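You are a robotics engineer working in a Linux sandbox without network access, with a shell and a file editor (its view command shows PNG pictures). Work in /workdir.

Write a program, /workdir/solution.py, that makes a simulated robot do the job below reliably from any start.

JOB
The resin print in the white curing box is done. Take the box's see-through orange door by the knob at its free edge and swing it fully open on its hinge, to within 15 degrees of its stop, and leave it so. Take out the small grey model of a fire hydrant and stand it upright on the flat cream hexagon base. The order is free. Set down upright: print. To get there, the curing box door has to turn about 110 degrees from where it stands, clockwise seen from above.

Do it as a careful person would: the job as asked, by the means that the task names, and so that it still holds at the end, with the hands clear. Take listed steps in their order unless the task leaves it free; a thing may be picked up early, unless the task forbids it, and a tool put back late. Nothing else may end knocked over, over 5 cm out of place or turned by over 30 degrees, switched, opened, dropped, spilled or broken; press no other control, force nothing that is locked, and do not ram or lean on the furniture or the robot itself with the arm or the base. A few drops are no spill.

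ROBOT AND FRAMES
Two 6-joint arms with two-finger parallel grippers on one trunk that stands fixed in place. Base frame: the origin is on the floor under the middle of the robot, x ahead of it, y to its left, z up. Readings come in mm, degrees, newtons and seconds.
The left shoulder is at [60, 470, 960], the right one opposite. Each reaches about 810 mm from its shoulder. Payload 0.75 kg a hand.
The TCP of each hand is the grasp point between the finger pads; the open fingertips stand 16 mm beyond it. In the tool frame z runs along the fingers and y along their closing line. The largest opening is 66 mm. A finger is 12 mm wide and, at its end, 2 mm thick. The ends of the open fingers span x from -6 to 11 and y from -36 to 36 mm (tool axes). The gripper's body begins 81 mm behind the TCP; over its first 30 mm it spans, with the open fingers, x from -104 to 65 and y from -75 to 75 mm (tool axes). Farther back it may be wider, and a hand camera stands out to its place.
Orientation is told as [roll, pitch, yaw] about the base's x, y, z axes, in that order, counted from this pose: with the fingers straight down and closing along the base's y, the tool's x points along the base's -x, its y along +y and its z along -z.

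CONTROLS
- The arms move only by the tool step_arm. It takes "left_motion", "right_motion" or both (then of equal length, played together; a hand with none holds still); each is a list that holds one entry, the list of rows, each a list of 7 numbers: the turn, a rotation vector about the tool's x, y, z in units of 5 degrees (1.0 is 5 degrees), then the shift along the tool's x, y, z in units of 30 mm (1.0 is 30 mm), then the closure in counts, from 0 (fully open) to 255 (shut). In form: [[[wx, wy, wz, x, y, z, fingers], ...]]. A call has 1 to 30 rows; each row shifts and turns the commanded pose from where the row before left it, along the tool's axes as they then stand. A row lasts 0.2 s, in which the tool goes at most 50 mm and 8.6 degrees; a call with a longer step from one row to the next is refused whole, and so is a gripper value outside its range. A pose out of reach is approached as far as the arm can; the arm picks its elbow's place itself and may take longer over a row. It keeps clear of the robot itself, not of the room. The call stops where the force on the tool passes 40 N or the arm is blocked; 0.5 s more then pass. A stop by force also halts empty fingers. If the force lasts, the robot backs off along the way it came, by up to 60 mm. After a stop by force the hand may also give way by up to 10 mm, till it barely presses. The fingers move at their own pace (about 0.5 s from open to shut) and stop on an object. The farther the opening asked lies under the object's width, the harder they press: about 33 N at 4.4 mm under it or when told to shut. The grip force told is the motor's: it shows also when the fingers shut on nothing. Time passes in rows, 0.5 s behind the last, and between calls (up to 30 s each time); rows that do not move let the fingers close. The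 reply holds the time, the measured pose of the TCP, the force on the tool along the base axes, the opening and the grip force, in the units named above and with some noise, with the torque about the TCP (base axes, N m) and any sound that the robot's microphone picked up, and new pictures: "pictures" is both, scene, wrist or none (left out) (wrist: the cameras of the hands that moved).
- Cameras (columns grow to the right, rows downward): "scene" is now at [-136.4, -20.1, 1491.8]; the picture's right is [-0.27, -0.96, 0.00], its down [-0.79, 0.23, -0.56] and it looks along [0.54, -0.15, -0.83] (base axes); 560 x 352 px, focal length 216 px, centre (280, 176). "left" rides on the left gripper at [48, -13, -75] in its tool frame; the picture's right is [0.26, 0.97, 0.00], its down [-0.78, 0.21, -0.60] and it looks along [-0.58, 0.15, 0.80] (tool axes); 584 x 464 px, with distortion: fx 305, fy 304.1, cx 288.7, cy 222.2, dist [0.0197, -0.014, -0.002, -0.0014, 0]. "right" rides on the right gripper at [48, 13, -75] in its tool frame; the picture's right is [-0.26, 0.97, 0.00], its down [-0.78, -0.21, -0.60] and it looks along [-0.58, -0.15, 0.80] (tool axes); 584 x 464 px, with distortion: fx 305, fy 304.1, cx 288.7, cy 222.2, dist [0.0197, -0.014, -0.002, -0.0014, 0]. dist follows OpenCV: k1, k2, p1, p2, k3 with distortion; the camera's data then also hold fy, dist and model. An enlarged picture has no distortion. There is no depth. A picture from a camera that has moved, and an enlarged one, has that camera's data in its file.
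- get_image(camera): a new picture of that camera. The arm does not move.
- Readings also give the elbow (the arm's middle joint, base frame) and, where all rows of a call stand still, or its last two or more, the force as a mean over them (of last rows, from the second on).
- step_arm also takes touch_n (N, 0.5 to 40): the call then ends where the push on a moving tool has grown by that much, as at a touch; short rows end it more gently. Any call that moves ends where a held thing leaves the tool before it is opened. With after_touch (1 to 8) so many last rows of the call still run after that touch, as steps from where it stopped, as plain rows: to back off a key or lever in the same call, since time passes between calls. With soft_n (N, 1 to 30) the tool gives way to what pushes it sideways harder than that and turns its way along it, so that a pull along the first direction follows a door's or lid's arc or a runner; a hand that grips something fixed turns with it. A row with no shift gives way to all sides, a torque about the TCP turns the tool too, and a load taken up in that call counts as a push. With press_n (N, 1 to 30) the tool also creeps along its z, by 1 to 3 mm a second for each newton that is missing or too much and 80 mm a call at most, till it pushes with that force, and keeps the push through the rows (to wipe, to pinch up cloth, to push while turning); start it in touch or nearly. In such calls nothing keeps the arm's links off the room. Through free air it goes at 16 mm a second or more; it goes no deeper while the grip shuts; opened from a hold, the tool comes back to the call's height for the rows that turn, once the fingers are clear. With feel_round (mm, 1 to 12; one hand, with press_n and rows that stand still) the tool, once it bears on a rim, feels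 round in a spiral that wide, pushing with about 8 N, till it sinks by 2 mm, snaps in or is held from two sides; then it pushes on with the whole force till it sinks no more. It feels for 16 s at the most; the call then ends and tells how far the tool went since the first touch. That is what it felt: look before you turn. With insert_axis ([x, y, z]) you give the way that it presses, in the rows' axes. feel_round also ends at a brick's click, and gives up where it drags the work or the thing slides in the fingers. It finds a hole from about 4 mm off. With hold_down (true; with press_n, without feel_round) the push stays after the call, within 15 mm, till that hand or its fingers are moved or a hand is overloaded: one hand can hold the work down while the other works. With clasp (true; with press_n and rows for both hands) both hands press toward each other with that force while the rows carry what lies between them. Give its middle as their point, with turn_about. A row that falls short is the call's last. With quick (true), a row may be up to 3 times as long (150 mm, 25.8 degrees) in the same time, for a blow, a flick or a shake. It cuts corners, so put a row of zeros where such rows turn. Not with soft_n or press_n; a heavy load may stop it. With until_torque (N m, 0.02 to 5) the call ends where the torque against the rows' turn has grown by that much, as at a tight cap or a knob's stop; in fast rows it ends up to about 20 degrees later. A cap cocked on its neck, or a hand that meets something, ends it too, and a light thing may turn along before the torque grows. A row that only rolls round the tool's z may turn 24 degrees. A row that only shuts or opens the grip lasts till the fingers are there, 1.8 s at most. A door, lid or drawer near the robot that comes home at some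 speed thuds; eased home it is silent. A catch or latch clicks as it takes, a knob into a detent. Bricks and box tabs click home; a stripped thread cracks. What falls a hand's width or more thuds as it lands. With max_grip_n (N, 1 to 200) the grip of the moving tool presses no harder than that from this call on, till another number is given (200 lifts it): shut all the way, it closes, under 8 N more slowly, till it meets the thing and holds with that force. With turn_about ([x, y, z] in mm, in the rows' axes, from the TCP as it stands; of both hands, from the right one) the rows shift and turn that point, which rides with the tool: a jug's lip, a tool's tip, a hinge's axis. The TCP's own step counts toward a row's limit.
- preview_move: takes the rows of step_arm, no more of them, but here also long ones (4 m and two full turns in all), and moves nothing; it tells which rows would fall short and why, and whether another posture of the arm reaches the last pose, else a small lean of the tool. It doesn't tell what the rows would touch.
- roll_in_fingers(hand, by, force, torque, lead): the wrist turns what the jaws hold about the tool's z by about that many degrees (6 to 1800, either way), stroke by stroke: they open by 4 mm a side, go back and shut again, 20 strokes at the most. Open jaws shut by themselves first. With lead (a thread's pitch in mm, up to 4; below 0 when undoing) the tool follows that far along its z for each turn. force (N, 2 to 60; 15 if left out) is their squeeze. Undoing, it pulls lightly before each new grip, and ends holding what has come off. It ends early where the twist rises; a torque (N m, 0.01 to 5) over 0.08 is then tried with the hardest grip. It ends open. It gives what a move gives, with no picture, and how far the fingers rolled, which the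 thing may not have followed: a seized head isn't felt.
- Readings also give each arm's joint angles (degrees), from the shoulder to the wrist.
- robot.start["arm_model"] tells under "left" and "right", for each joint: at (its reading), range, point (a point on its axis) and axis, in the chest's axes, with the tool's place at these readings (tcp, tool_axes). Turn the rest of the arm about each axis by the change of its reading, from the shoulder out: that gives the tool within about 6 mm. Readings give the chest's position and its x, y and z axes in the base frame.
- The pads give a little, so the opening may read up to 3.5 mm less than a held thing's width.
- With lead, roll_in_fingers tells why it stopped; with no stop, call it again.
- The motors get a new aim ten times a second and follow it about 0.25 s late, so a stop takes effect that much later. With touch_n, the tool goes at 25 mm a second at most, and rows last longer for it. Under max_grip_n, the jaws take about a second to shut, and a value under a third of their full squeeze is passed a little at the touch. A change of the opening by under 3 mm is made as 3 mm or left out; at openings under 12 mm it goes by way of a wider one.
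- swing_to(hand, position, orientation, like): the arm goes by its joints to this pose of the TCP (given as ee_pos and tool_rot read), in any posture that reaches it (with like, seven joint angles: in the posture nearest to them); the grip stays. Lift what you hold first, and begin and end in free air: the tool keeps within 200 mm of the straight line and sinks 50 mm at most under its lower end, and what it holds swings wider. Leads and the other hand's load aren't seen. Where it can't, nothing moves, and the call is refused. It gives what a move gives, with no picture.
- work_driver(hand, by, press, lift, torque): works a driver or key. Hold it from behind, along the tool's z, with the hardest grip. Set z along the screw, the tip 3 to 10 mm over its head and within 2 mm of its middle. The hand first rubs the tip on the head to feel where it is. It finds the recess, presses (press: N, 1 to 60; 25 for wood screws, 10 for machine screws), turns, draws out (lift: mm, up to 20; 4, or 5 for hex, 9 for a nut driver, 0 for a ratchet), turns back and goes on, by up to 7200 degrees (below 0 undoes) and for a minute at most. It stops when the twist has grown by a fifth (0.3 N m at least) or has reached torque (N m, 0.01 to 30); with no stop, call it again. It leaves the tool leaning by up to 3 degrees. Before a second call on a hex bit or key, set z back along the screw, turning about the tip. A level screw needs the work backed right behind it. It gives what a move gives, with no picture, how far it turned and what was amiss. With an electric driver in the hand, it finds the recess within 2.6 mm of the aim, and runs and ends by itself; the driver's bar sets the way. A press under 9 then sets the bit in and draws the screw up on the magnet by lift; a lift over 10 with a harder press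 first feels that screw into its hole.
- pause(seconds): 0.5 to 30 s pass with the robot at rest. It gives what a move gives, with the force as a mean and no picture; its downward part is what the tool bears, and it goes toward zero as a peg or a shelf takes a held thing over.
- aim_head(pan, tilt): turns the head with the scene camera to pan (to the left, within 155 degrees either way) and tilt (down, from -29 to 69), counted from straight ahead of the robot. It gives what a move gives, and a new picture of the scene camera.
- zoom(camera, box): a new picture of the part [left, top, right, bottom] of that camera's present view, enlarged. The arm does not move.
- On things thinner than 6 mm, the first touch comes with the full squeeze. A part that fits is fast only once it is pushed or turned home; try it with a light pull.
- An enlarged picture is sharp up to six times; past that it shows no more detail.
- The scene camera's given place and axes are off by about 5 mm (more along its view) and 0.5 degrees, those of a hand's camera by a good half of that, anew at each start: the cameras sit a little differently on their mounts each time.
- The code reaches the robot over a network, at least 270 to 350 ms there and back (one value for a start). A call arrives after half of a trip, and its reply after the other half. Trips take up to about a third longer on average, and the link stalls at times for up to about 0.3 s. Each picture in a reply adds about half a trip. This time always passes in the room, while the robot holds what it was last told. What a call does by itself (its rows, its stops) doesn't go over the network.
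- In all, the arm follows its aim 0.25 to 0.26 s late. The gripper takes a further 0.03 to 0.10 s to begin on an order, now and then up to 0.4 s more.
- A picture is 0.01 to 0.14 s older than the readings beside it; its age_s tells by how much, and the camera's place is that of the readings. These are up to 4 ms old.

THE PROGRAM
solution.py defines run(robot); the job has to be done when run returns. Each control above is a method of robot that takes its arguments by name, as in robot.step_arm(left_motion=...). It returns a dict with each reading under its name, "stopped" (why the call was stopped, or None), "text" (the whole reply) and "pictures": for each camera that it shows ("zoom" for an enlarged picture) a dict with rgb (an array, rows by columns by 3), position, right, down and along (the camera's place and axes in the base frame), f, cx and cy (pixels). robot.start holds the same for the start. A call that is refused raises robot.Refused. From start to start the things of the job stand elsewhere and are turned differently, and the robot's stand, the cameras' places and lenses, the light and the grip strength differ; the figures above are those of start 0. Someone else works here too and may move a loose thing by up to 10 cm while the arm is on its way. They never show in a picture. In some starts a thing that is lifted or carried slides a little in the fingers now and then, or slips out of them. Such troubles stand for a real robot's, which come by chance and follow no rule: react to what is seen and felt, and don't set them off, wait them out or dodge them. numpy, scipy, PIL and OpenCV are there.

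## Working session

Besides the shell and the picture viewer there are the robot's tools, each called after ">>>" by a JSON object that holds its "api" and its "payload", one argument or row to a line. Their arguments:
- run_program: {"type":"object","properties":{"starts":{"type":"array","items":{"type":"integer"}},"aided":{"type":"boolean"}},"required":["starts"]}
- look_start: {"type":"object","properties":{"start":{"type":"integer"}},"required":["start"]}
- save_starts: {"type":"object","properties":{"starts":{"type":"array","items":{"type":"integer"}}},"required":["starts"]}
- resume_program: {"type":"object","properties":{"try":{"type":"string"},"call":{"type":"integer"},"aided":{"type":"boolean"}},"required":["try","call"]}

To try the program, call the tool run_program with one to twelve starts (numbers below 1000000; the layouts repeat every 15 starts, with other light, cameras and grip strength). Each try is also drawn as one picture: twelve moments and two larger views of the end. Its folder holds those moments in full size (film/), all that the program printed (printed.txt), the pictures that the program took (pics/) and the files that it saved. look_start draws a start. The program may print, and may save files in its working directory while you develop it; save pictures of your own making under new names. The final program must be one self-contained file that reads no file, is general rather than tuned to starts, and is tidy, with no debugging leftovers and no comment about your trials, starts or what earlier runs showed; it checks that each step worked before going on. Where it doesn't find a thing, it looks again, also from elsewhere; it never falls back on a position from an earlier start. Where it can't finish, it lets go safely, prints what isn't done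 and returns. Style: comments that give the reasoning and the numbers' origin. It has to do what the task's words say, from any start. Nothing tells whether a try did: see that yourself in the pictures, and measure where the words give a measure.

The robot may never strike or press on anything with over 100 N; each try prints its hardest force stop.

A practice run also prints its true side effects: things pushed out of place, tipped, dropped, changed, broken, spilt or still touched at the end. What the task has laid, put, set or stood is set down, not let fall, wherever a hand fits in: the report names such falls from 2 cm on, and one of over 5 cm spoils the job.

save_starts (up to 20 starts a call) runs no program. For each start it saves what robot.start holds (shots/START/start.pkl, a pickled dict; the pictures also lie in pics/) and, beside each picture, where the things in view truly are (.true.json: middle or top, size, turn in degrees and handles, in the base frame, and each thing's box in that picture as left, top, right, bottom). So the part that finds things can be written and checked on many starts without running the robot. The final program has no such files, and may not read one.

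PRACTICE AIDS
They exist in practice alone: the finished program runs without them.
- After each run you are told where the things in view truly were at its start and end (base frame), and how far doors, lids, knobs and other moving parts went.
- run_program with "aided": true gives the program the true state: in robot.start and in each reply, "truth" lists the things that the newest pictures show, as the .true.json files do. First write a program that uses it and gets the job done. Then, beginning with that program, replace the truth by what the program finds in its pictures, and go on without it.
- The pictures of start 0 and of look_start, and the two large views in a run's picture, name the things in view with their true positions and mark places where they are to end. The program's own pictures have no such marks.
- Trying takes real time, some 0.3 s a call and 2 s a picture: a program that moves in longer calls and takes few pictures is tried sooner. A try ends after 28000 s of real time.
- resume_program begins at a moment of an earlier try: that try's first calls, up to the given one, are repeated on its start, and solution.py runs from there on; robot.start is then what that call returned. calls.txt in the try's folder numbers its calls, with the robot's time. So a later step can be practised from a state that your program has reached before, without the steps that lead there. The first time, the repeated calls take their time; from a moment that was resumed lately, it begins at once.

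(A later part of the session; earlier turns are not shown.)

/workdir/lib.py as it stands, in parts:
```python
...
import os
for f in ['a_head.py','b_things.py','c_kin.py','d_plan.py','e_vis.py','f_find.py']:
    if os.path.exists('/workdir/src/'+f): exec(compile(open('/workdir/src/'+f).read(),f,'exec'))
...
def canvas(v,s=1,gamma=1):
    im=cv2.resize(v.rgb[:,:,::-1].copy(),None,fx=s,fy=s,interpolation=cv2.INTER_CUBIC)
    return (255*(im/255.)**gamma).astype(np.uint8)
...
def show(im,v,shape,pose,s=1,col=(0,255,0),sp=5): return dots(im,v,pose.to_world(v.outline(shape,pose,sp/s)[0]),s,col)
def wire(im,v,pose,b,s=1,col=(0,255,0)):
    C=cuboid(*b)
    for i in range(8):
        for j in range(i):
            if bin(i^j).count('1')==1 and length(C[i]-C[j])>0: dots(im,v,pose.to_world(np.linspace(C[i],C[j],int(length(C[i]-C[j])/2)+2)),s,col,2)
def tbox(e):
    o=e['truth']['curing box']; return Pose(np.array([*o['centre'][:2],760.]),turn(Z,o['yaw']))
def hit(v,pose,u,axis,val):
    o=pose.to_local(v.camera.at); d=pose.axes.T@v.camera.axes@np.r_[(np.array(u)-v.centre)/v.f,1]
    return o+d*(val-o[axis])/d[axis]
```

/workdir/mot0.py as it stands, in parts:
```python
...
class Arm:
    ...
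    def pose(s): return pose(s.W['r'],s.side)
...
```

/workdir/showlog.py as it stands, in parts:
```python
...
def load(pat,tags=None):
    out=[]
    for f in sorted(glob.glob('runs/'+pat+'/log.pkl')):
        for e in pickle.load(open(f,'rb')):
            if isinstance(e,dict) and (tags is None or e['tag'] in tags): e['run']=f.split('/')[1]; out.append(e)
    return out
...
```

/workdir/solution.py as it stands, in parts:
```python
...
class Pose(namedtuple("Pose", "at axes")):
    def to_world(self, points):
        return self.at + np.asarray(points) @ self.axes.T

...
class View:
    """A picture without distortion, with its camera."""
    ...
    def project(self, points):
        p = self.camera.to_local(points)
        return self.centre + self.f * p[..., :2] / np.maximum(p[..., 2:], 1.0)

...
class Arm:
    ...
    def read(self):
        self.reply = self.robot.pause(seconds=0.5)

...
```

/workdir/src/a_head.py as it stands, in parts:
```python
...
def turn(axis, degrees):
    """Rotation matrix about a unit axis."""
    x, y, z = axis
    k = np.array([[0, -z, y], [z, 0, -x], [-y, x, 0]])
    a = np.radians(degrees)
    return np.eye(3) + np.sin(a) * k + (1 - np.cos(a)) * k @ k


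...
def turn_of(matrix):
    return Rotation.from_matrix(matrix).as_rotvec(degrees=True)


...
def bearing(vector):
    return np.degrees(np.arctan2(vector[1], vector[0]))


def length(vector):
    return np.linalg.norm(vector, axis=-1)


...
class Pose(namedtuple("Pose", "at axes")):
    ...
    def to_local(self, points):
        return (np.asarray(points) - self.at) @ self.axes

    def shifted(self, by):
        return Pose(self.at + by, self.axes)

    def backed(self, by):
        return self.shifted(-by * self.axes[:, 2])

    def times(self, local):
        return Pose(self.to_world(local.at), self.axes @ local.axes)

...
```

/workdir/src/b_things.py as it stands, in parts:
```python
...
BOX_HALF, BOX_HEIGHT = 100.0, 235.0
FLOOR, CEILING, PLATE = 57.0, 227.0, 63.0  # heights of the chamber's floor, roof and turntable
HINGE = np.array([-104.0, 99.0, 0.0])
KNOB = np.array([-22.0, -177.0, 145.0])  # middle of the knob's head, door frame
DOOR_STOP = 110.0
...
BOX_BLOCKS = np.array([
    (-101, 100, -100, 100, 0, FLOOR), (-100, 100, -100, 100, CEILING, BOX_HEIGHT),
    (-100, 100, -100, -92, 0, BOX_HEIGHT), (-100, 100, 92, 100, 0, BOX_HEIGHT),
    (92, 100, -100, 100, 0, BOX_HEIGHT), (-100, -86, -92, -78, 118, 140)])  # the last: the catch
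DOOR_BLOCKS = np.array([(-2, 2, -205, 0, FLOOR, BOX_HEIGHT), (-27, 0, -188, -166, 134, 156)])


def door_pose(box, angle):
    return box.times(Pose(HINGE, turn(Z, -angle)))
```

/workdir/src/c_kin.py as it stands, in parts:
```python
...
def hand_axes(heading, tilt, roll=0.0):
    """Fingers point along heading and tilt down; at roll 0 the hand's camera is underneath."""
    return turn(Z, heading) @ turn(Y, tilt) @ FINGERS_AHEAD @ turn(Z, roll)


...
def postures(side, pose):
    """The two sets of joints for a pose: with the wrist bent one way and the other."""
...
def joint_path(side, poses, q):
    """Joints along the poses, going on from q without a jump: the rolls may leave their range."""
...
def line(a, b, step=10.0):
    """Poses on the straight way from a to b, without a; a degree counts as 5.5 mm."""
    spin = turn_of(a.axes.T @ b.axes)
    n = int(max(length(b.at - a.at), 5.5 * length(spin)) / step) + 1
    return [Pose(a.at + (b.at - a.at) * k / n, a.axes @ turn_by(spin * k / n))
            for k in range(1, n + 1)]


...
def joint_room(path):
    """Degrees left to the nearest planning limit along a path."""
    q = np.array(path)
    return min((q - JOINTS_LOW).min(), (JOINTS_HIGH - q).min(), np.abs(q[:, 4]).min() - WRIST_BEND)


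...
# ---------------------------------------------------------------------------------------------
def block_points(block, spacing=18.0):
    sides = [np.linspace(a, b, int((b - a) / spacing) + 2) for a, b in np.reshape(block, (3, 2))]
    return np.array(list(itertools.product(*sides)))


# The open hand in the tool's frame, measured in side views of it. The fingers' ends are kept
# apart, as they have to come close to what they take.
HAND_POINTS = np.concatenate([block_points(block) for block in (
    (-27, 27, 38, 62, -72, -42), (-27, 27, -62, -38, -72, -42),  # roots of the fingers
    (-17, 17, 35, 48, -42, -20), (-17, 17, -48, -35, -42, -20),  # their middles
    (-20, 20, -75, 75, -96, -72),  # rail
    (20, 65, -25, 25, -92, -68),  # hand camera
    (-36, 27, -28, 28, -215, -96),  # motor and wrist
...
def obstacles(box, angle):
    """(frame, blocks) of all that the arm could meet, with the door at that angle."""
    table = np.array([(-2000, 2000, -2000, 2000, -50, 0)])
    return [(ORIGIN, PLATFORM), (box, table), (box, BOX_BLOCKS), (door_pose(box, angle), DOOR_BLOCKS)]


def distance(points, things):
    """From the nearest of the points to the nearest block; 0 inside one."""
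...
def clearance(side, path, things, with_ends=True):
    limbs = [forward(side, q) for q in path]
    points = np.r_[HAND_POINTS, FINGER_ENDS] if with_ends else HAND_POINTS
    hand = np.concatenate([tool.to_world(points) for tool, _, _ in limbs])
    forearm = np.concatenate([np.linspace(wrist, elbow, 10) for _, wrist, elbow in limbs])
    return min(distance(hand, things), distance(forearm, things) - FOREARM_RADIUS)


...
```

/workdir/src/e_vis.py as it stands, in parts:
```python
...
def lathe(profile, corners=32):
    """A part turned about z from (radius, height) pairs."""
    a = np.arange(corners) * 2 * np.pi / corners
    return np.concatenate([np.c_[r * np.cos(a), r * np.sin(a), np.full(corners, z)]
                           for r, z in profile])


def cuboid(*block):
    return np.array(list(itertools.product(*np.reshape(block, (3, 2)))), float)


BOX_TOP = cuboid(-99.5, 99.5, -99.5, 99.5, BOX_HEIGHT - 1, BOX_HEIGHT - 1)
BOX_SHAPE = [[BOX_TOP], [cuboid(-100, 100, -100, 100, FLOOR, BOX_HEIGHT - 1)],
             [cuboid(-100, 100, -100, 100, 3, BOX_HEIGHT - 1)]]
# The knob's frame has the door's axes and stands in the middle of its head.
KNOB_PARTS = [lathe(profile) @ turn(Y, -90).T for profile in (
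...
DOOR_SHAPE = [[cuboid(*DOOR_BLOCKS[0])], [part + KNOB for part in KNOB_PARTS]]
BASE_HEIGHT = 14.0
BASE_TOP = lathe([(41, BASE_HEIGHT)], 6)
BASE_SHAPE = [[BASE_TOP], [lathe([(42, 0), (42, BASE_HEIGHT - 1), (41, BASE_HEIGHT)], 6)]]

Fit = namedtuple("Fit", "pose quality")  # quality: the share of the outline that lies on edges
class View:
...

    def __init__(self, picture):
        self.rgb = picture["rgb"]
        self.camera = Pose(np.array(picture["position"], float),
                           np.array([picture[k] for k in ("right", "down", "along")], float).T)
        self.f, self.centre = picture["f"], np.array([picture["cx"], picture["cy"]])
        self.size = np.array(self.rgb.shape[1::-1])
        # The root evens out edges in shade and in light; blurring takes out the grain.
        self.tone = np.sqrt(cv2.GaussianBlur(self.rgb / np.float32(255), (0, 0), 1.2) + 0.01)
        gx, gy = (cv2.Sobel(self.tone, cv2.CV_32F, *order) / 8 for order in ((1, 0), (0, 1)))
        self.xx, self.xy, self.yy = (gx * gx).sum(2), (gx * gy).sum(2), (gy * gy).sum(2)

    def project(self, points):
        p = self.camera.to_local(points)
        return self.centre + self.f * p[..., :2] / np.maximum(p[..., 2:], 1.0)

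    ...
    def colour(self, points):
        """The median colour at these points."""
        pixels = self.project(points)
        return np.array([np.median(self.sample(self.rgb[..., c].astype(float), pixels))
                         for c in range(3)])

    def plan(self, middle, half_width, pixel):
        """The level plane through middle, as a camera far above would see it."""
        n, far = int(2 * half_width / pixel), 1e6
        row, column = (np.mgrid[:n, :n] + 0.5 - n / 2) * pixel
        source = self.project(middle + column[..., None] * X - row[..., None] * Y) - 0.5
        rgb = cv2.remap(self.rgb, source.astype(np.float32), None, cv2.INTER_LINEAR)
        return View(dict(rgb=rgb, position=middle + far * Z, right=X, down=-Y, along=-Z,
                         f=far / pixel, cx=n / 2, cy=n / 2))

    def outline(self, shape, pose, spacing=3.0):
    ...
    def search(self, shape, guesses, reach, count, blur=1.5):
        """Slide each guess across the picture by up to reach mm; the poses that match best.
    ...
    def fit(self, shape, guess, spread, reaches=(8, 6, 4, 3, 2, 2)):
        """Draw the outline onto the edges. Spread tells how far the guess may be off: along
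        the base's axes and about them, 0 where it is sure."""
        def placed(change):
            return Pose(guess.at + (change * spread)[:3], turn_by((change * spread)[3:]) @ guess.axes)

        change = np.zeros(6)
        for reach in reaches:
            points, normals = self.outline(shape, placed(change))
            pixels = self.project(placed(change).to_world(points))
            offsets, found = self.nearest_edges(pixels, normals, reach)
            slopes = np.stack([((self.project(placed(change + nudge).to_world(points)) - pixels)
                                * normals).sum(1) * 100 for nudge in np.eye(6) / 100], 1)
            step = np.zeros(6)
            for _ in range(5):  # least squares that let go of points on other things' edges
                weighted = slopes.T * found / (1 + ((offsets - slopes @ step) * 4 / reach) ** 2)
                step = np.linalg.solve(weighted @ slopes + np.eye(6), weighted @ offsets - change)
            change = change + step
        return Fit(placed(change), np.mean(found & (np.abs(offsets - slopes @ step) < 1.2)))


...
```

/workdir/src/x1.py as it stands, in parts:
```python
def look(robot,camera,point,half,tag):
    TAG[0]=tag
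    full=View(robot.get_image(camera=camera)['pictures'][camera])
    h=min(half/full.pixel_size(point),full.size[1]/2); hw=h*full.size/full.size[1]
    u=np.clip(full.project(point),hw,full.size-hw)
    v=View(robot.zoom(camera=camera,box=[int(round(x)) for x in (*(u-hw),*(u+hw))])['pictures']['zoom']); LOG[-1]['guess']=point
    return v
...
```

```bash
cd /workdir; rm -rf runs/010_*; cat > build.py <<'E'
import sys,dis,builtins,types
parts=sys.argv[1:]
src=''.join(open(f'/workdir/src/{p}.py').read() for p in parts)
code=compile(src,'solution.py','exec'); ns={'__name__':'x'}; exec(code,ns)
def walk(c):
    for i in dis.get_instructions(c):
        if i.opname=='LOAD_GLOBAL' and i.argval not in ns and not hasattr(builtins,i.argval): print('UNDEFINED',i.argval,c.co_name)
    for k in c.co_consts:
        if isinstance(k,types.CodeType): walk(k)
walk(code); open('/workdir/solution.py','w').write(src); print(len(src.splitlines()),'lines')
E
cat > an9.py <<'E'
from lib import *
L=load('008_start*',['hyd70','hyd40']); Bs=[Pose(*b) for b in pickle.load(open('tmp/hb.pkl','rb'))]
for k,pts in ((0,[(172,90),(140,300),(108,475),(250,497),(400,493),(600,488)]),(2,[(140,150),(75,335),(30,425),(130,492),(350,505),(650,535)])):
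    v=View(L[k]['pic'])
    print([hit(v,Bs[k],np.array(p)/1.5,2,57) for p in pts])
# catch, from the scene zooms
for run,pts in (('008_start6',[(474,197),(502,195),(503,210),(476,212),(470,250),(498,248)]),('008_start3',[(483,86),(501,73),(519,80),(501,96),(481,118),(498,130),(516,115)])):
    e=load(run,['print'])[0]; v=View(e['pic']); B=Pose(*pickle.load(open(f'tmp/{run}_box.pkl','rb')))
    print(run); 
    for p in pts: print(p,'x=-100',hit(v,B,p,0,-100),'y=-94',hit(v,B,p,1,-94))
ims=[]
for run in ('008_start6','008_start3'):
    e=load(run,['print'])[0]; v=View(e['pic']); B=Pose(*pickle.load(open(f'tmp/{run}_box.pkl','rb'))); s=4
    im=canvas(v,s,0.7); wire(im,v,B,(-100,-88,-94,-80,108,132),s); wire(im,v,B,(-100,100,-100,-94,57,229),s,(0,0,255))
    u=(v.project(B.to_world([-94,-87,120]))*s).astype(int); ims.append(im[u[1]-300:u[1]+400,u[0]-400:u[0]+230])
cv2.imwrite('tmp/m.png',np.hstack(ims))
E
python an9.py
```

```text
[array([27.7, 92.1, 57. ]), array([-41.9,  91.7,  57. ]), array([-89.7,  92.8,  57. ]), array([-96.8,  55.6,  57. ]), array([-97.3,  21.2,  57. ]), array([-98. , -19.8,  57. ])]
[array([-0. , 82.3, 57. ]), array([-57.8,  86. ,  57. ]), array([-82.5,  91.1,  57. ]), array([-97.7,  61.6,  57. ]), array([-97.5,  11.6,  57. ]), array([-99.8, -47.5,  57. ])]
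008_start6
(474, 197) x=-100 [-100.   -76.6  139.1] y=-94 [-40.3 -94.   75.9]
(502, 195) x=-100 [-100.   -88.1  140.5] y=-94 [-81.  -94.  120.5]
(503, 210) x=-100 [-100.   -90.   131.4] y=-94 [-87.2 -94.  117.6]
(476, 212) x=-100 [-100.   -78.8  130. ] y=-94 [-48.5 -94.   74.7]
(470, 250) x=-100 [-100.   -79.8  106. ] y=-94 [-52.2 -94.   52.7]
(498, 248) x=-100 [-100.   -91.6  107.5] y=-94 [-92.5 -94.   99.1]
008_start3
(483, 86) x=-100 [-100.   -58.3  150. ] y=-94 [-73.4 -94.  109.9]
(501, 73) x=-100 [-100.   -70.3  150. ] y=-94 [-82.8 -94.  124. ]
(519, 80) x=-100 [-100.   -84.4  136.8] y=-94 [-93.2 -94.  126.4]
(501, 96) x=-100 [-100.   -72.3  135. ] y=-94 [-84.3 -94.  110.7]
(481, 118) x=-100 [-100.   -59.3  130.2] y=-94 [-74.2 -94.   90. ]
(498, 130) x=-100 [-100.   -73.   113.7] y=-94 [-84.8 -94.   89.4]
(516, 115) x=-100 [-100.   -85.4  114.8] y=-94 [-93.9 -94.  105.1]
```

View /workdir/tmp/m.png

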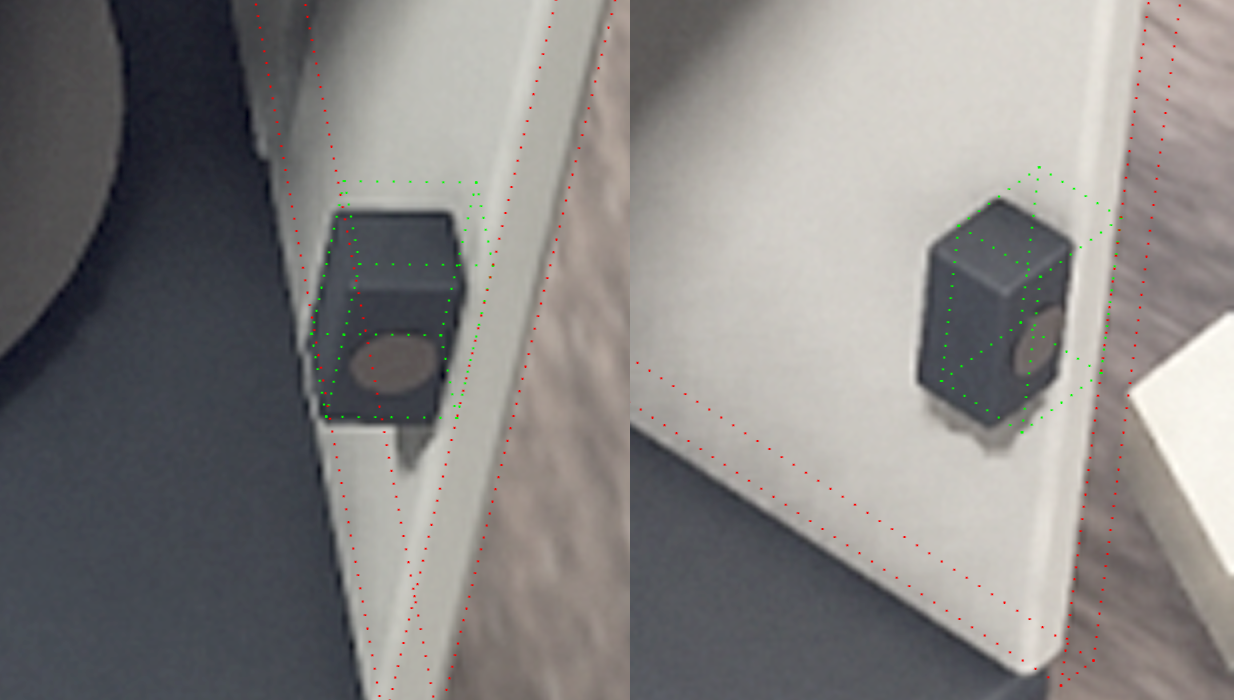

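```bash
cd /workdir/src; python - <<'E'
import re
s=open('b_things.py').read()
s=s.replace('''FLOOR, CEILING, PLATE = 57.0, 227.0, 63.0  # heights of the chamber's floor, roof and turntable
''','''FLOOR, CEILING, PLATE = 57.0, 228.0, 63.0  # heights of the chamber's floor, roof and turntable
PLATE_RADIUS = 75.0
''')
s=s.replace('''    (-101, 100, -100, 100, 0, FLOOR), (-100, 100, -100, 100, CEILING, BOX_HEIGHT),
    (-100, 100, -100, -92, 0, BOX_HEIGHT), (-100, 100, 92, 100, 0, BOX_HEIGHT),
    (92, 100, -100, 100, 0, BOX_HEIGHT), (-100, -86, -92, -78, 118, 140)])  # the last: the catch
''','''    (-101, 100, -100, 100, 0, FLOOR), (-100, 100, -100, 100, CEILING, BOX_HEIGHT),
    (-98, 100, -99, -92, 0, BOX_HEIGHT), (-98, 100, 92, 99, 0, BOX_HEIGHT),
    (92, 100, -100, 100, 0, BOX_HEIGHT), (-72, 72, -60, 60, 0, PLATE),
    (-99, -84, -92, -79, 102, 130),  # the catch
    (-104, -100, -72, -48, 21, 45)])  # the start key
''')
s=s.replace('''

def door_pose''','''BASE_HEIGHT, BASE_RADIUS = 14.0, 42.0  # the hexagon; its frame stands on the table too
# The print's frame stands in the middle of its foot. (radius, height) of foot, barrel, flange,
# dome and nut; three nozzles stand out to a radius of 22 at a height of 27.
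PRINT_PROFILES = ([(18, 0), (18, 3.5)], [(12.2, 3.5), (12.2, 37)], [(15, 37), (15, 40)],
                  [(12, 40), (10.6, 46.5), (8, 50), (3, 52)], [(3, 52), (3, 57)])


def door_pose''')
open('b_things.py','w').write(s)

s=open('e_vis.py').read()
s=s.replace('''BASE_HEIGHT = 14.0
BASE_TOP = lathe([(41, BASE_HEIGHT)], 6)
BASE_SHAPE = [[BASE_TOP], [lathe([(42, 0), (42, BASE_HEIGHT - 1), (41, BASE_HEIGHT)], 6)]]
''','''BASE_TOP = lathe([(BASE_RADIUS - 1, BASE_HEIGHT)], 6)
BASE_SHAPE = [[BASE_TOP], [np.r_[lathe([(BASE_RADIUS, 0), (BASE_RADIUS, BASE_HEIGHT - 1)], 6), BASE_TOP]]]
# The chamber's frame has the box's axes and stands in the middle of the turntable's top.
CHAMBER_SHAPE = [[lathe([(PLATE_RADIUS, 0)], 64)],
                 [cuboid(-98, 92, -92, 92, FLOOR - PLATE, FLOOR - PLATE)]]
PRINT_PARTS = [lathe(profile) for profile in PRINT_PROFILES]
PRINT_SHAPE = [PRINT_PARTS, PRINT_PARTS[2:]]
''')
s=s.replace('''    def __init__(self, picture):
        self.rgb = picture["rgb"]
        self.camera = Pose(np.array(picture["position"], float),
                           np.array([picture[k] for k in ("right", "down", "along")], float).T)
        self.f, self.centre = picture["f"], np.array([picture["cx"], picture["cy"]])
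        self.size''','''    def __init__(self, rgb, camera, f, centre):
        self.rgb, self.camera, self.f, self.centre = rgb, camera, f, centre
        self.size''')
s=s.replace('''    def project(self, points):''','''    @classmethod
    def of(cls, picture):
        axes = np.array([picture[k] for k in ("right", "down", "along")], float).T
        return cls(picture["rgb"], Pose(np.array(picture["position"], float), axes),
                   picture["f"], np.array([picture["cx"], picture["cy"]]))

    def project(self, points):''')
s=s.replace('''        return View(dict(rgb=rgb, position=middle + far * Z, right=X, down=-Y, along=-Z,
                         f=far / pixel, cx=n / 2, cy=n / 2))
''','''        return View(rgb, Pose(middle + far * Z, turn(X, 180)), far / pixel, np.full(2, n / 2))

    def on_plane(self, point, plane):
        """Where the line of sight through a point meets the xy plane of a frame."""
        eye, seen = plane.to_local([self.camera.at, point])
        return plane.to_world(eye + (seen - eye) * eye[2] / (eye[2] - seen[2]))

    def nearer_and_farther(self, pose, distances):
        sight = pose.at - self.camera.at
        return [pose.shifted(sight * by / length(sight)) for by in distances]
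''')
open('e_vis.py','w').write(s)
E
cat > f_find.py <<'E'


# ---------------------------------------------------------------------------------------------
# Finding the things. Each finder gives None where it is not sure.
# ---------------------------------------------------------------------------------------------
def level(pose):
    return Pose(pose.at, turn(Z, bearing(pose.axes[:, 0])))


def orangeness(rgb):
    """Near 1 where the door has taken the blue out of the light, 0 on grey."""
    rgb = np.asarray(rgb, float)
    return np.clip((rgb[..., 0] - rgb[..., 2]) / (rgb[..., 0] + 12), 0, 1)


def find_box(view, middle, reach):
    """The shut box within reach of a point on the table: a square lid with the orange door on
    one of the sides that face the camera."""
    plan = view.plan(middle + BOX_HEIGHT * Z, reach + 150, 3.0)
    guesses = [Pose(middle, turn(Z, yaw)) for yaw in range(0, 90, 5)]
    fit = best_of([view.fit(BOX_SHAPE, guess, np.array([15, 15, 20, 0.5, 0.5, 3]))
                   for guess in plan.search([[BOX_TOP]], guesses, reach, 4)], 0.45)
    if fit is None:
        return None
    face = block_points((-104, -104, -80, 80, 80, 210))
    sides = [Pose(fit.pose.at, fit.pose.axes @ turn(Z, yaw)) for yaw in (0, 90, 180, 270)]
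    orange = [orangeness(view.colour(side.to_world(face)))
              * (side.to_local(view.camera.at)[0] < -BOX_HALF) for side in sides]
    return sides[np.argmax(orange)] if max(orange) > 0.4 else None


def refind_box(view, box):
    """The box near where it was, whatever its door does."""
    fit = best_of([view.fit(BOX_SHAPE, guess, np.array([10, 10, 10, 0.5, 0.5, 3]))
                   for guess in view.search(BOX_SHAPE, [box], 30, 2)], 0.45)
    return fit and fit.pose


def find_door(view, box):
    """The door's angle, from the edges of what is orange; others are the box's own."""
    orange = np.repeat(255 * orangeness(view.rgb)[..., None] ** 3, 3, 2).astype(np.uint8)
    view = View(orange, view.camera, view.f, view.centre)
    doors = [door_pose(box, angle) for angle in np.arange(-2, DOOR_STOP + 4)]
    fit = best_of([view.fit(DOOR_SHAPE[:1], door, np.array([1, 1, 1, 0, 0, 2]), (4, 3, 2))
                   for door in view.search(DOOR_SHAPE[:1], doors, 2, 3)], 0.35)
    return fit and -bearing(box.axes.T @ fit.pose.axes[:, 0])


def find_base(view, middle, reach, doubt, lean):
    """The hexagon within reach of a point on the table. The camera's height over the table is
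    known to doubt mm, and its tilt to lean degrees."""
    fits = []
    for rise in np.linspace(-doubt, doubt, 5 if doubt > 0.05 * length(middle - view.camera.at) else 1):
        spot = middle + rise * Z
        plan = view.plan(spot + BASE_HEIGHT * Z, reach + BASE_RADIUS, 1.5)
        guesses = [Pose(spot, turn(Z, yaw)) for yaw in range(0, 60, 6)]
        fits += [view.fit(BASE_SHAPE, guess, np.array([8, 8, doubt, lean, lean, 5]), (12, 8, 6, 4, 3, 2, 2))
                 for guess in plan.search([[BASE_TOP]], guesses, reach, 2)]

    def is_cream(fit):
        red, green, blue = view.colour(fit.pose.to_world(lathe([(30, BASE_HEIGHT)])))
        return green > 90 and 0.6 * red < blue < 1.1 * red

    fit = best_of(filter(is_cream, fits), 0.4)
    return fit and fit.pose


def find_chamber(view, box, doubt, lean):
    """The box as a hand camera sees it, from its turntable and the edges of its floor."""
    chamber = Pose(box.to_world(PLATE * Z), box.axes)
    guesses = view.nearer_and_farther(chamber, np.linspace(-doubt, doubt, 5))
    spread = np.array([doubt, doubt, doubt, lean, lean, lean]) / 2
    fit = best_of([view.fit(CHAMBER_SHAPE, guess, spread, (20, 16, 12, 8, 6, 4, 3, 2, 2))
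                   for guess in view.search(CHAMBER_SHAPE[:1], guesses, 2 * doubt, 3, 3)], 0.25)
    return fit and Pose(fit.pose.to_world(-PLATE * Z), fit.pose.axes)


def find_print(view, ground, reach):
    """The print standing on the xy plane of ground, within reach of its origin."""
    steps = np.arange(-(reach // 20), reach // 20 + 1) * 20.0
    guesses = [Pose(ground.to_world([x, y, 0]), ground.axes)
               for x in steps for y in steps if np.hypot(x, y) <= reach + 10]
    fit = best_of([view.fit(PRINT_SHAPE, Pose(view.on_plane(guess.at, ground), ground.axes),
                            np.array([4, 4, 1, 0.5, 0.5, 0]))
                   for guess in view.search(PRINT_SHAPE, guesses, 16, 4)], 0.4)
    return fit and fit.pose
E
cd ..; sed -i "s/View(robot.get_image(camera=camera)\['pictures'\]\[camera\])/View.of(robot.get_image(camera=camera)['pictures'][camera])/; s/v=View(robot.zoom/v=View.of(robot.zoom/" src/x1.py
cat >> lib.py <<'E'
_best_of=best_of; Q=[]
def best_of(fits,least):
    fits=list(fits); Q[:]=sorted([round(float(f.quality),2) for f in fits])[::-1]; return _best_of(fits,least)
def err(p,t): return 'NONE' if p is None else f"{p.at-t.at} {turn_of(p.axes@t.axes.T)}"
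def tbase(e):
    o=e['truth']['bare hexagon base']; return Pose(np.array([*o['centre'][:2],760.]),turn(Z,o['yaw']))
E
cat > t1.py <<'E'
from lib import *
for e in load(sys.argv[1]):
    v=View.of(e['pic']); t=time.time(); box=tbox(e); tag=e['tag']
    if tag=='wide':
        b=find_box(v,np.array([560,-50,760.]),300); print(e['run'],'box',Q,err(b,box),round(time.time()-t,1)); t=time.time()
        b=find_base(v,np.array([580,-150,760.]),330,5,0.3); print('   base',Q,b and b.at-tbase(e).at,round(time.time()-t,1))
    if tag=='base':
        b=find_base(v,tbase(e).at+[5,5,0],30,5,0.3); print('   base',Q,b and b.at-tbase(e).at,round(time.time()-t,1))
    if tag in('door','box'):
        b=refind_box(v,box); print('   rebox',Q,err(b,box)); print('   door',find_door(v,b),Q,e['truth']['curing box door']['now'],round(time.time()-t,1))
    if tag.startswith('hyd'):
        b=find_chamber(v,box,20,5); print('   chamber',Q,err(b,box),round(time.time()-t,1)); t=time.time()
        if b: p=find_print(v,Pose(b.to_world(PLATE*Z),b.axes),60); print('   print',Q,p and b.to_local(p.at),round(time.time()-t,1))
E
python t1.py '00[78]*'
```

```text
007_start0 box [0.73, 0.72, 0.71, 0.43] [ 1.3 -4.5  3.3] [ 0.4 -0.8 -0.2] 0.1
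   base [0.92, 0.9] [ 5.8 -4.6 -0.7] 0.1
   rebox [0.64, 0.45] [-2.4 -6.3  5.9] [-0.  -0.6 -0.6]
   door -2.7571138897611567 [0.46, 0.46, 0.43] 0.0 0.2
   base [0.77, 0.77] [ 1.2 -3.6  3.3] 0.0
   rebox [0.76, 0.43] [ 9.9 -3.  -1.7] [ 0.4 -1.3  0.2]
   door 50.92448341659868 [0.66, 0.65, 0.65] 51.6 0.2
   rebox [0.76, 0.43] [ 9.9 -3.4 -1.8] [ 0.4 -1.3  0.3]
   door 101.77639297518466 [0.68, 0.58, 0.55] 101.5 0.2
007_start2 box [0.79, 0.79, 0.79, 0.45] NONE 0.1
   base [0.79, 0.75] [ 3.7  7.7 -0.6] 0.1
   rebox [0.84, 0.47] [ 7.9  7.3 -2.8] [ 0.1 -1.6 -0.1]
   door 0.33482303668517366 [0.75, 0.75, 0.74] 0.0 0.2
   base [0.74, 0.74] [ 3.3  8.5 -0. ] 0.0
   rebox [0.76] [11.4  7.3 -5.1] [ 0.  -1.9 -0.2]
   door 53.1868914596051 [0.65, 0.62, 0.59] 52.3 0.2
   rebox [0.78] [11.6  7.3 -5.2] [ 0.  -1.9 -0.1]
   door 105.35067676315205 [0.74, 0.71, 0.61] 104.7 0.2
008_start3 box [0.73, 0.72, 0.72, 0.44] [-1.1 -4.7 -3.3] [ 0.1 -0.5 -0. ] 0.1
   base [0.83, 0.81] [ 1.5 -3.3 -3.3] 0.1
   rebox [0.78, 0.35] [-1.9 -5.1 -3. ] [-0.1 -0.4 -0.3]
   door -2.520701709054187 [0.51, 0.51, 0.5] 0.0 0.2
   base [0.67, 0.66] [ 0.8 -2.9 -2.7] 0.0
   rebox [0.76, 0.37] [ 9.5 -3.5 -8.7] [ 0.2 -1.2  0.5]
   door 50.782666401920494 [0.7, 0.66, 0.65] 50.7 0.2
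   rebox [0.77, 0.39] [10.  -3.7 -9.1] [ 0.2 -1.2  0.6]
   door 105.62616605788503 [0.73, 0.61, 0.59] 105.4 0.2
   chamber [0.36, 0.36, 0.27] [ -2.3 -11.7  -5.6] [-1.1 -0.4 -0.5] 0.2
   print [0.2, 0.16, 0.11, 0.08] None 0.4
   chamber [0.32, 0.31, 0.31] [-1.5 -7.9 -7. ] [ 0.2 -0.3 -0.5] 0.2
   print [0.29, 0.2, 0.17, 0.16] None 0.4
008_start6 box [0.85, 0.85, 0.85, 0.48] NONE 0.1
   base [0.98, 0.95] [-0.6  5.1 -1.9] 0.1
   rebox [0.77, 0.5] [ 6.1  3.2 -4.4] [ 0.3 -0.8 -0.6]
   door -0.08648733182086306 [0.79, 0.79, 0.75] 0.0 0.2
   base [0.75, 0.74] [-1.5  5.2 -1.1] 0.0
   rebox [0.83] [ 8.2  4.  -4.6] [ 0.4 -1.8 -0.8]
   door 53.60489227482975 [0.45, 0.44, 0.43] 52.4 0.2
   rebox [0.85, 0.49] [11.3  2.7 -6.2] [ 0.2 -2.  -0.7]
   door 102.02265899061842 [0.89, 0.82, 0.78] 102.2 0.2
   chamber [0.38, 0.38, 0.27] [-14.1  11.   -5.7] [ 2.5  1.5 -0.2] 0.2
   print [0.87, 0.58, 0.31, 0.16] [-49.6  -0.4  64.1] 0.4
   chamber [0.38, 0.38, 0.2] [-13.1  11.   -4.1] [ 2.7  2.  -0. ] 0.2
   print [0.82, 0.3, 0.28, 0.22] [-50.1  -0.2  63.3] 0.4
```

```bash
cd /workdir; cat > an10.py <<'E'
from lib import *
ims=[]
for e in load('008*',['door'])[1::2]:
    v=View.of(e['pic']); box=tbox(e)
    f=v.fit(BOX_SHAPE,v.search(BOX_SHAPE,[box],20,1)[0],np.array([10,10,10,0,0,3])); print(f.quality,err(f.pose,box))
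    s=5; im=canvas(v,s,0.8); show(im,v,BOX_SHAPE,f.pose,s,sp=8)
    u=(v.project(box.to_world([-20,0,120]))*s).astype(int); ims.append(im[max(u[1]-560,0):max(u[1]-560,0)+1120,u[0]-480:u[0]+480])
cv2.imwrite('tmp/m.png',np.hstack(ims))
for e in load('00[78]*',['wide']):
    v=View.of(e['pic']); print(v.colour(tbox(e).to_world(block_points((-104, -104, -80, 80, 80, 210)))))
E
python an10.py
```

```text
0.6810344827586207 [ 3.8 -3.3 -6.8] [0.  0.  0.2]
0.8125 [ 9.2  1.8 -6.6] [ 0.  0. -1.]
[65.2 42.7 32.1]
[39.4 23.8 21.3]
[89.1 48.8 29.8]
[34.9 23.4 20.6]
```

View /workdir/tmp/m.png

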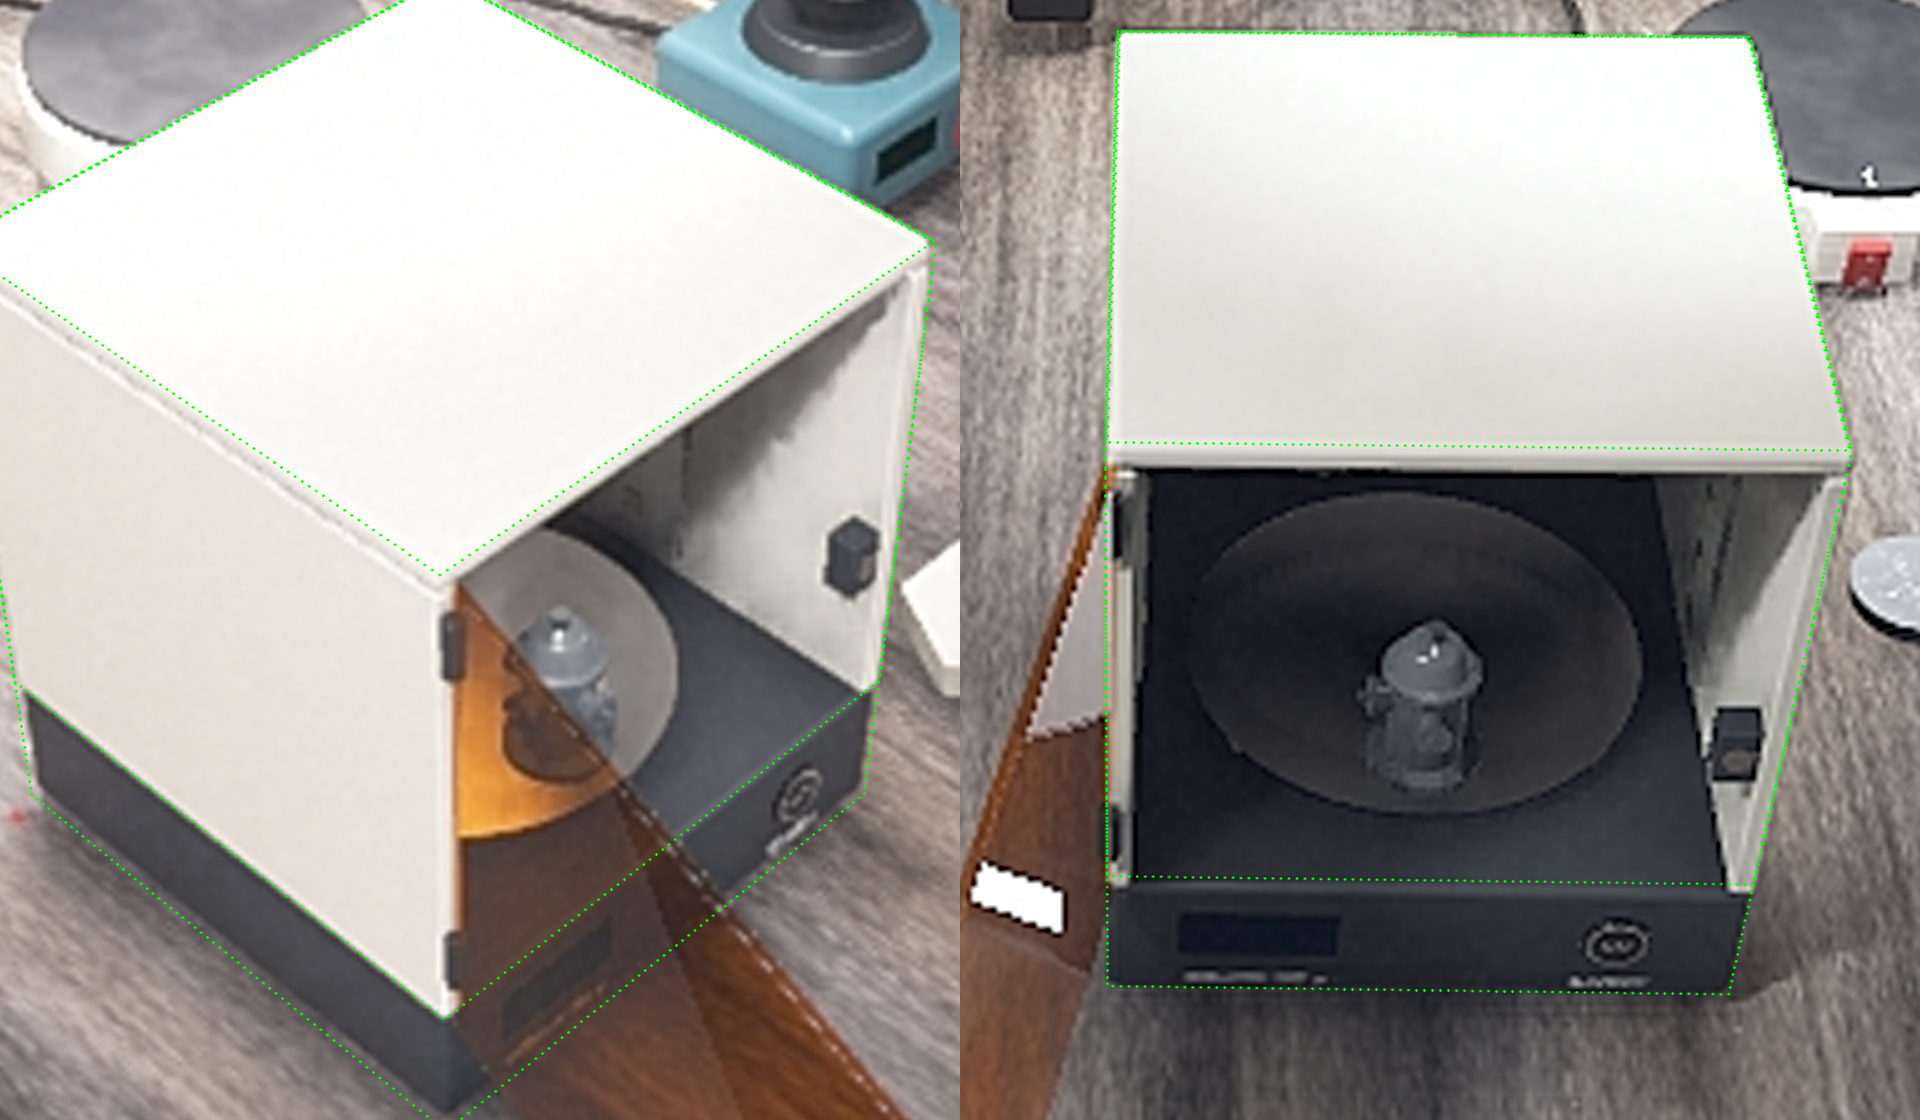

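```bash
cd /workdir; cat > an11.py <<'E'
from lib import *
L=load('00[78]*',['box','door'])
def sq(h,z0,z1): return cuboid(-h,h,-h,h,z0,z1)
for name,S in dict(
  a=[[sq(99.5,230,234)],[sq(99.5,57,234)],[sq(99.5,6,234)]],
  b=[[sq(99,229,234)],[sq(99,57,234)],[sq(99,6,234)]],
  c=[[sq(99.5,57,234)],[sq(99.5,6,234)]],
  d=[[sq(99.5,229,234.5)],[sq(99.5,56,234.5)],[sq(99.5,5,234.5)]],
  ).items():
  print(name)
  for e in L[::3]+L[2::3]:
    v=View.of(e['pic']); box=tbox(e)
    f=best_of([v.fit(S,g,np.array([10,10,10,.3,.3,3])) for g in v.search(S,[box],20,2)],0); print('  ',e['run'],e['tag'],round(f.quality,2),err(f.pose,box))
E
python an11.py
```

```text
a
   007_start0 box 0.78 [ 7.4 -2.8 -1.2] [ 0.4 -0.3 -0. ]
   007_start2 box 0.78 [0.7 7.7 0.9] [ 0.3 -0.4  0. ]
   008_start3 box 0.78 [ 6.5 -2.9 -8.5] [ 0.2 -0.1  0.2]
   008_start6 box 0.82 [-2.9  3.7  1.2] [ 0.4 -0.4 -0.4]
   007_start0 door 0.81 [ 5.8 -3.1 -0.1] [ 0.6 -0.4  0.2]
   007_start2 door 0.89 [ 9.9  7.2 -4.8] [-0.  -0.9 -0.1]
   008_start3 door 0.8 [ 5.5 -3.2 -7.2] [ 0.4 -0.2  0.4]
   008_start6 door 0.85 [ 5.6  3.3 -3.6] [ 0.2 -0.9 -0.8]
b
   007_start0 box 0.77 [ 5.  -3.   0.6] [ 0.4 -0.2 -0. ]
   007_start2 box 0.78 [-1.9  7.8  2.8] [ 0.3 -0.3  0.1]
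   008_start3 box 0.8 [ 4.5 -2.9 -6.9] [0.2 0.  0.2]
   008_start6 box 0.83 [-5.8  4.2  3.3] [ 0.4 -0.2 -0.4]
   007_start0 door 0.83 [ 3.4 -3.2  1.8] [ 0.6 -0.3  0.2]
   007_start2 door 0.81 [ 4.3  7.1 -1.2] [ 0.  -0.6 -0.1]
   008_start3 door 0.81 [ 3.5 -3.2 -5.6] [ 0.3 -0.1  0.5]
   008_start6 door 0.83 [ 2.4  3.4 -1.3] [ 0.2 -0.7 -0.9]
c
   007_start0 box 0.56 [-4.7 -6.9  8. ] [-0.  -0.5 -0.5]
   007_start2 box 0.77 [0.4 7.4 1.1] [ 0.2 -0.5 -0.1]
   008_start3 box 0.68 [-4.1 -5.7 -0.4] [-0.1 -0.5 -0.4]
   008_start6 box 0.82 [-2.8  3.6  1.4] [ 0.3 -0.6 -0.5]
   007_start0 door 0.79 [ 5.1 -4.3  0.5] [-0.1 -0.4 -0.3]
   007_start2 door 0.88 [ 8.8  7.3 -5.1] [-0.   0.1  0. ]
   008_start3 door 0.81 [ 5.8 -4.  -7.5] [-0.2 -0.1  0.1]
   008_start6 door 0.85 [ 5.7  2.3 -4.3] [ 0.   0.1 -0.9]
d
   007_start0 box 0.78 [ 8.8 -2.8 -2.7] [ 0.4 -0.1 -0. ]
   007_start2 box 0.79 [ 1.6  7.8 -0.4] [ 0.3 -0.2  0.1]
   008_start3 box 0.78 [  8.5  -2.8 -10.4] [0.2 0.1 0.3]
   008_start6 box 0.83 [-2.4  3.8  0.1] [ 0.4 -0.1 -0.4]
   007_start0 door 0.82 [ 6.7 -3.  -1.4] [ 0.6 -0.2  0.2]
   007_start2 door 0.8 [ 7.1  7.2 -4. ] [ 0.  -0.5 -0.1]
   008_start3 door 0.83 [ 7.2 -3.1 -8.9] [0.3 0.  0.5]
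   008_start6 door 0.84 [ 5.   3.2 -4. ] [ 0.2 -0.5 -0.9]
```

```bash
cd /workdir/src; python - <<'E'
s=open('e_vis.py').read()
a=s.index('BOX_TOP ='); b=s.index("# The knob's frame")
s=s[:a]+'''# The box's outline: of its lid, with the walls, and with the foot. Its edges are rounded.
BOX_TOP = cuboid(-99, 99, -99, 99, BOX_HEIGHT - 1, BOX_HEIGHT - 1)
BOX_SHAPE = [[cuboid(-99, 99, -99, 99, low, BOX_HEIGHT - 1)] for low in (CEILING + 1, FLOOR, 6)]
'''+s[b:]
s=s.replace('''        return Fit(placed(change), np.mean(found & (np.abs(offsets - slopes @ step) < 1.2)))''','''        in_view = np.sum(((pixels > 0) & (pixels < self.size)).all(1))
        on_edges = np.sum(found & (np.abs(offsets - slopes @ step) < 1.2))
        return Fit(placed(change), on_edges / max(in_view, len(points) * 0.6))''')
open('e_vis.py','w').write(s)
s=open('f_find.py').read()
s=s.replace("[15, 15, 20, 0.5, 0.5, 3]","[15, 15, 20, 0, 0, 3]").replace("[10, 10, 10, 0.5, 0.5, 3]","[10, 10, 10, 0, 0, 3]")
a=s.index("    orange = [orangeness"); b=s.index("def refind_box")
s=s[:a]+'''    seen = [(view.colour(side.to_world(face)), side) for side in sides
            if side.to_local(view.camera.at)[0] < -BOX_HALF]
    colour, box = min(seen, key=lambda item: item[0][2])  # the door lets the least blue through
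    return box if orangeness(colour) > 0.15 else None


'''+s[b:]
open('f_find.py','w').write(s)
s=open('c_kin.py').read()
a=s.index("def block_points"); b=s.index("# The open hand")
s=s[:a]+'''def block_points(block, spacing=10.0):
    """Points on the faces of a block."""
    ends = np.reshape(block, (3, 2))
    sides = [np.linspace(a, b, int(np.ceil((b - a) / spacing)) + 1) for a, b in ends]
    points = np.array(list(itertools.product(*sides)))
    return points[(points[..., None] == ends).any((1, 2))]


'''+s[b:]
open('c_kin.py','w').write(s)
E
cat >> d_plan.py <<'E'


# ---------------------------------------------------------------------------------------------
# Planning the print's way. The hand goes in with its camera on top: the other way up it is too
# tall for the chamber. Headings count from the box's x.
# ---------------------------------------------------------------------------------------------
LIFT = 12.0  # the print's foot goes out this high over the turntable
OUTSIDE = -150.0  # with the TCP at this x of the box, fingers and print are clear of its front
# The pads meet the print at that height, and the TCP stays short of its axis by that much.
Reach = namedtuple("Reach", "heading tilt height short")


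def print_grip(foot, reach):
    """The tool on the print, whose foot has this pose and the box's axes."""
    axes = hand_axes(reach.heading, reach.tilt, 180)
    return foot.times(Pose(reach.height * Z, axes)).backed(reach.short)


def way_out(box, grip):
    """Stations from the grip to outside. It rises only by degrees, as the roof may be near."""
    up = box.axes[:, 2]
    back = np.cross(up, grip.axes[:, 1])
    back *= -np.sign(back @ box.axes[:, 0])
    depth = (OUTSIDE - box.to_local(grip.at)[0]) / (back @ box.axes[:, 0])
    return [grip, grip.shifted(4 * up), grip.shifted(LIFT * up + 30 * back),
            grip.shifted(LIFT * up + depth * back)]


def through(stations, step):
    return stations[:1] + [pose for a, b in zip(stations, stations[1:]) for pose in line(a, b, step)]


def plan_reach(side, box, angle, foot):
    """The grip with the most room on the way to it, and the joints outside; None if too tight."""
    things = obstacles(box, angle)
    options = []
    for heading, tilt, (height, short) in itertools.product(
            range(-35, 36, 5), (27, 30, 33, 36, 40, 44, 48), ((40, 0), (43, 8))):
        reach = Reach(heading, tilt, height, short)
        grip = print_grip(foot, reach)
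        # Beyond 2 cm more room is worth little; then a full, square grip counts.
        merit = -abs(heading) / 20 - short / 4 + tilt / 20
        room = min(distance(grip.to_world(HAND_POINTS), things), 20)
        options.append((room + merit, merit, reach))
    best, best_score = None, -np.inf
    for bound, merit, reach in sorted(options, reverse=True):
        if bound <= best_score:
            break
        poses = through(way_out(box, print_grip(foot, reach)), 15)[::-1]
        path = max((joint_path(side, poses, q) for q in postures(side, poses[0])), key=joint_room)
        if joint_room(path) < 0:
            continue
        room = min(clearance(side, path, things), 20, 10 + joint_room(path))
        if room > 3 and room + merit > best_score:
            best, best_score = (reach, path[0], room), room + merit
    return best
E
cd ..; cat >> lib.py <<'E'
LAYOUTS={0:(544,49,45),1:(580,14,45),2:(570,0,0),4:(509,84,45),6:(570,-100,0),7:(615,49,45),10:(544,120,45),11:(620,-50,0)}
def lbox(k): x,y,a=LAYOUTS[k]; return Pose(np.array([x,y,760.]),turn(Z,a))
E
cat > t2.py <<'E'
from lib import *
print(len(HAND_POINTS))
for k in map(int,sys.argv[1].split(',')):
    box=lbox(k); print('layout',k)
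    for p in [(-50,0),(-30,40),(-30,-40),(0,0),(0,55),(0,-55),(20,18),(30,40),(30,-40),(50,0)]:
        t=time.time(); r=plan_reach('right',box,104,Pose(box.to_world([*p,PLATE]),box.axes))
        print('  ',p,r and (tuple(r[0]),np.round(r[1]).astype(int).tolist(),round(float(r[2]),1)),round(time.time()-t,1))
E
python t2.py 0,6 > tmp/a.txt & python t2.py 7,2 > tmp/b.txt; wait; cat tmp/a.txt tmp/b.txt
```

```text
1230
layout 0
   (-50, 0) ((-5, 27, 40, 0), [52, 28, 112, -153, 25, -19], 11.5) 0.2
   (-30, 40) ((30, 36, 40, 0), [33, 30, 101, 85, 33, 68], 5.5) 0.4
   (-30, -40) None 2.3
   (0, 0) None 2.4
   (0, 55) None 2.2
   (0, -55) None 2.4
   (20, 18) None 1.5
   (30, 40) None 1.2
   (30, -40) None 1.2
   (50, 0) None 0.7
layout 6
   (-50, 0) ((0, 30, 40, 0), [63, 31, 105, -85, 51, -54], 16.6) 0.1
   (-30, 40) ((25, 30, 40, 0), [54, 22, 121, -126, 32, -34], 5.5) 0.3
   (-30, -40) None 1.9
   (0, 0) ((-5, 33, 40, 0), [64, 33, 97, -74, 54, -61], 8.1) 0.2
   (0, 55) None 1.7
   (0, -55) None 2.4
   (20, 18) ((10, 27, 43, 8), [61, 26, 115, -102, 45, -44], 6.7) 0.2
   (30, 40) None 1.9
   (30, -40) None 2.9
   (50, 0) None 3.0
1230
layout 7
   (-50, 0) ((10, 36, 40, 0), [36, 34, 93, 90, 15, 79], 6.9) 0.3
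   (-30, 40) ((25, 30, 40, 0), [31, 38, 90, 92, 33, 65], 5.5) 0.3
   (-30, -40) None 1.3
   (0, 0) None 0.7
   (0, 55) None 0.7
   (0, -55) None 0.6
   (20, 18) None 0.7
   (30, 40) None 0.7
   (30, -40) None 0.7
   (50, 0) None 0.7
layout 2
   (-50, 0) ((0, 30, 40, 0), [68, 44, 78, -72, 58, -69], 16.6) 0.2
   (-30, 40) ((30, 36, 40, 0), [59, 29, 103, -95, 23, -66], 5.5) 0.4
   (-30, -40) None 2.1
   (0, 0) ((0, 36, 40, 0), [67, 43, 76, -64, 56, -76], 6.3) 0.2
   (0, 55) None 1.1
   (0, -55) None 1.8
   (20, 18) ((10, 27, 43, 8), [67, 38, 91, -86, 48, -61], 6.7) 0.2
   (30, 40) None 0.8
   (30, -40) None 1.6
   (50, 0) None 1.1
```

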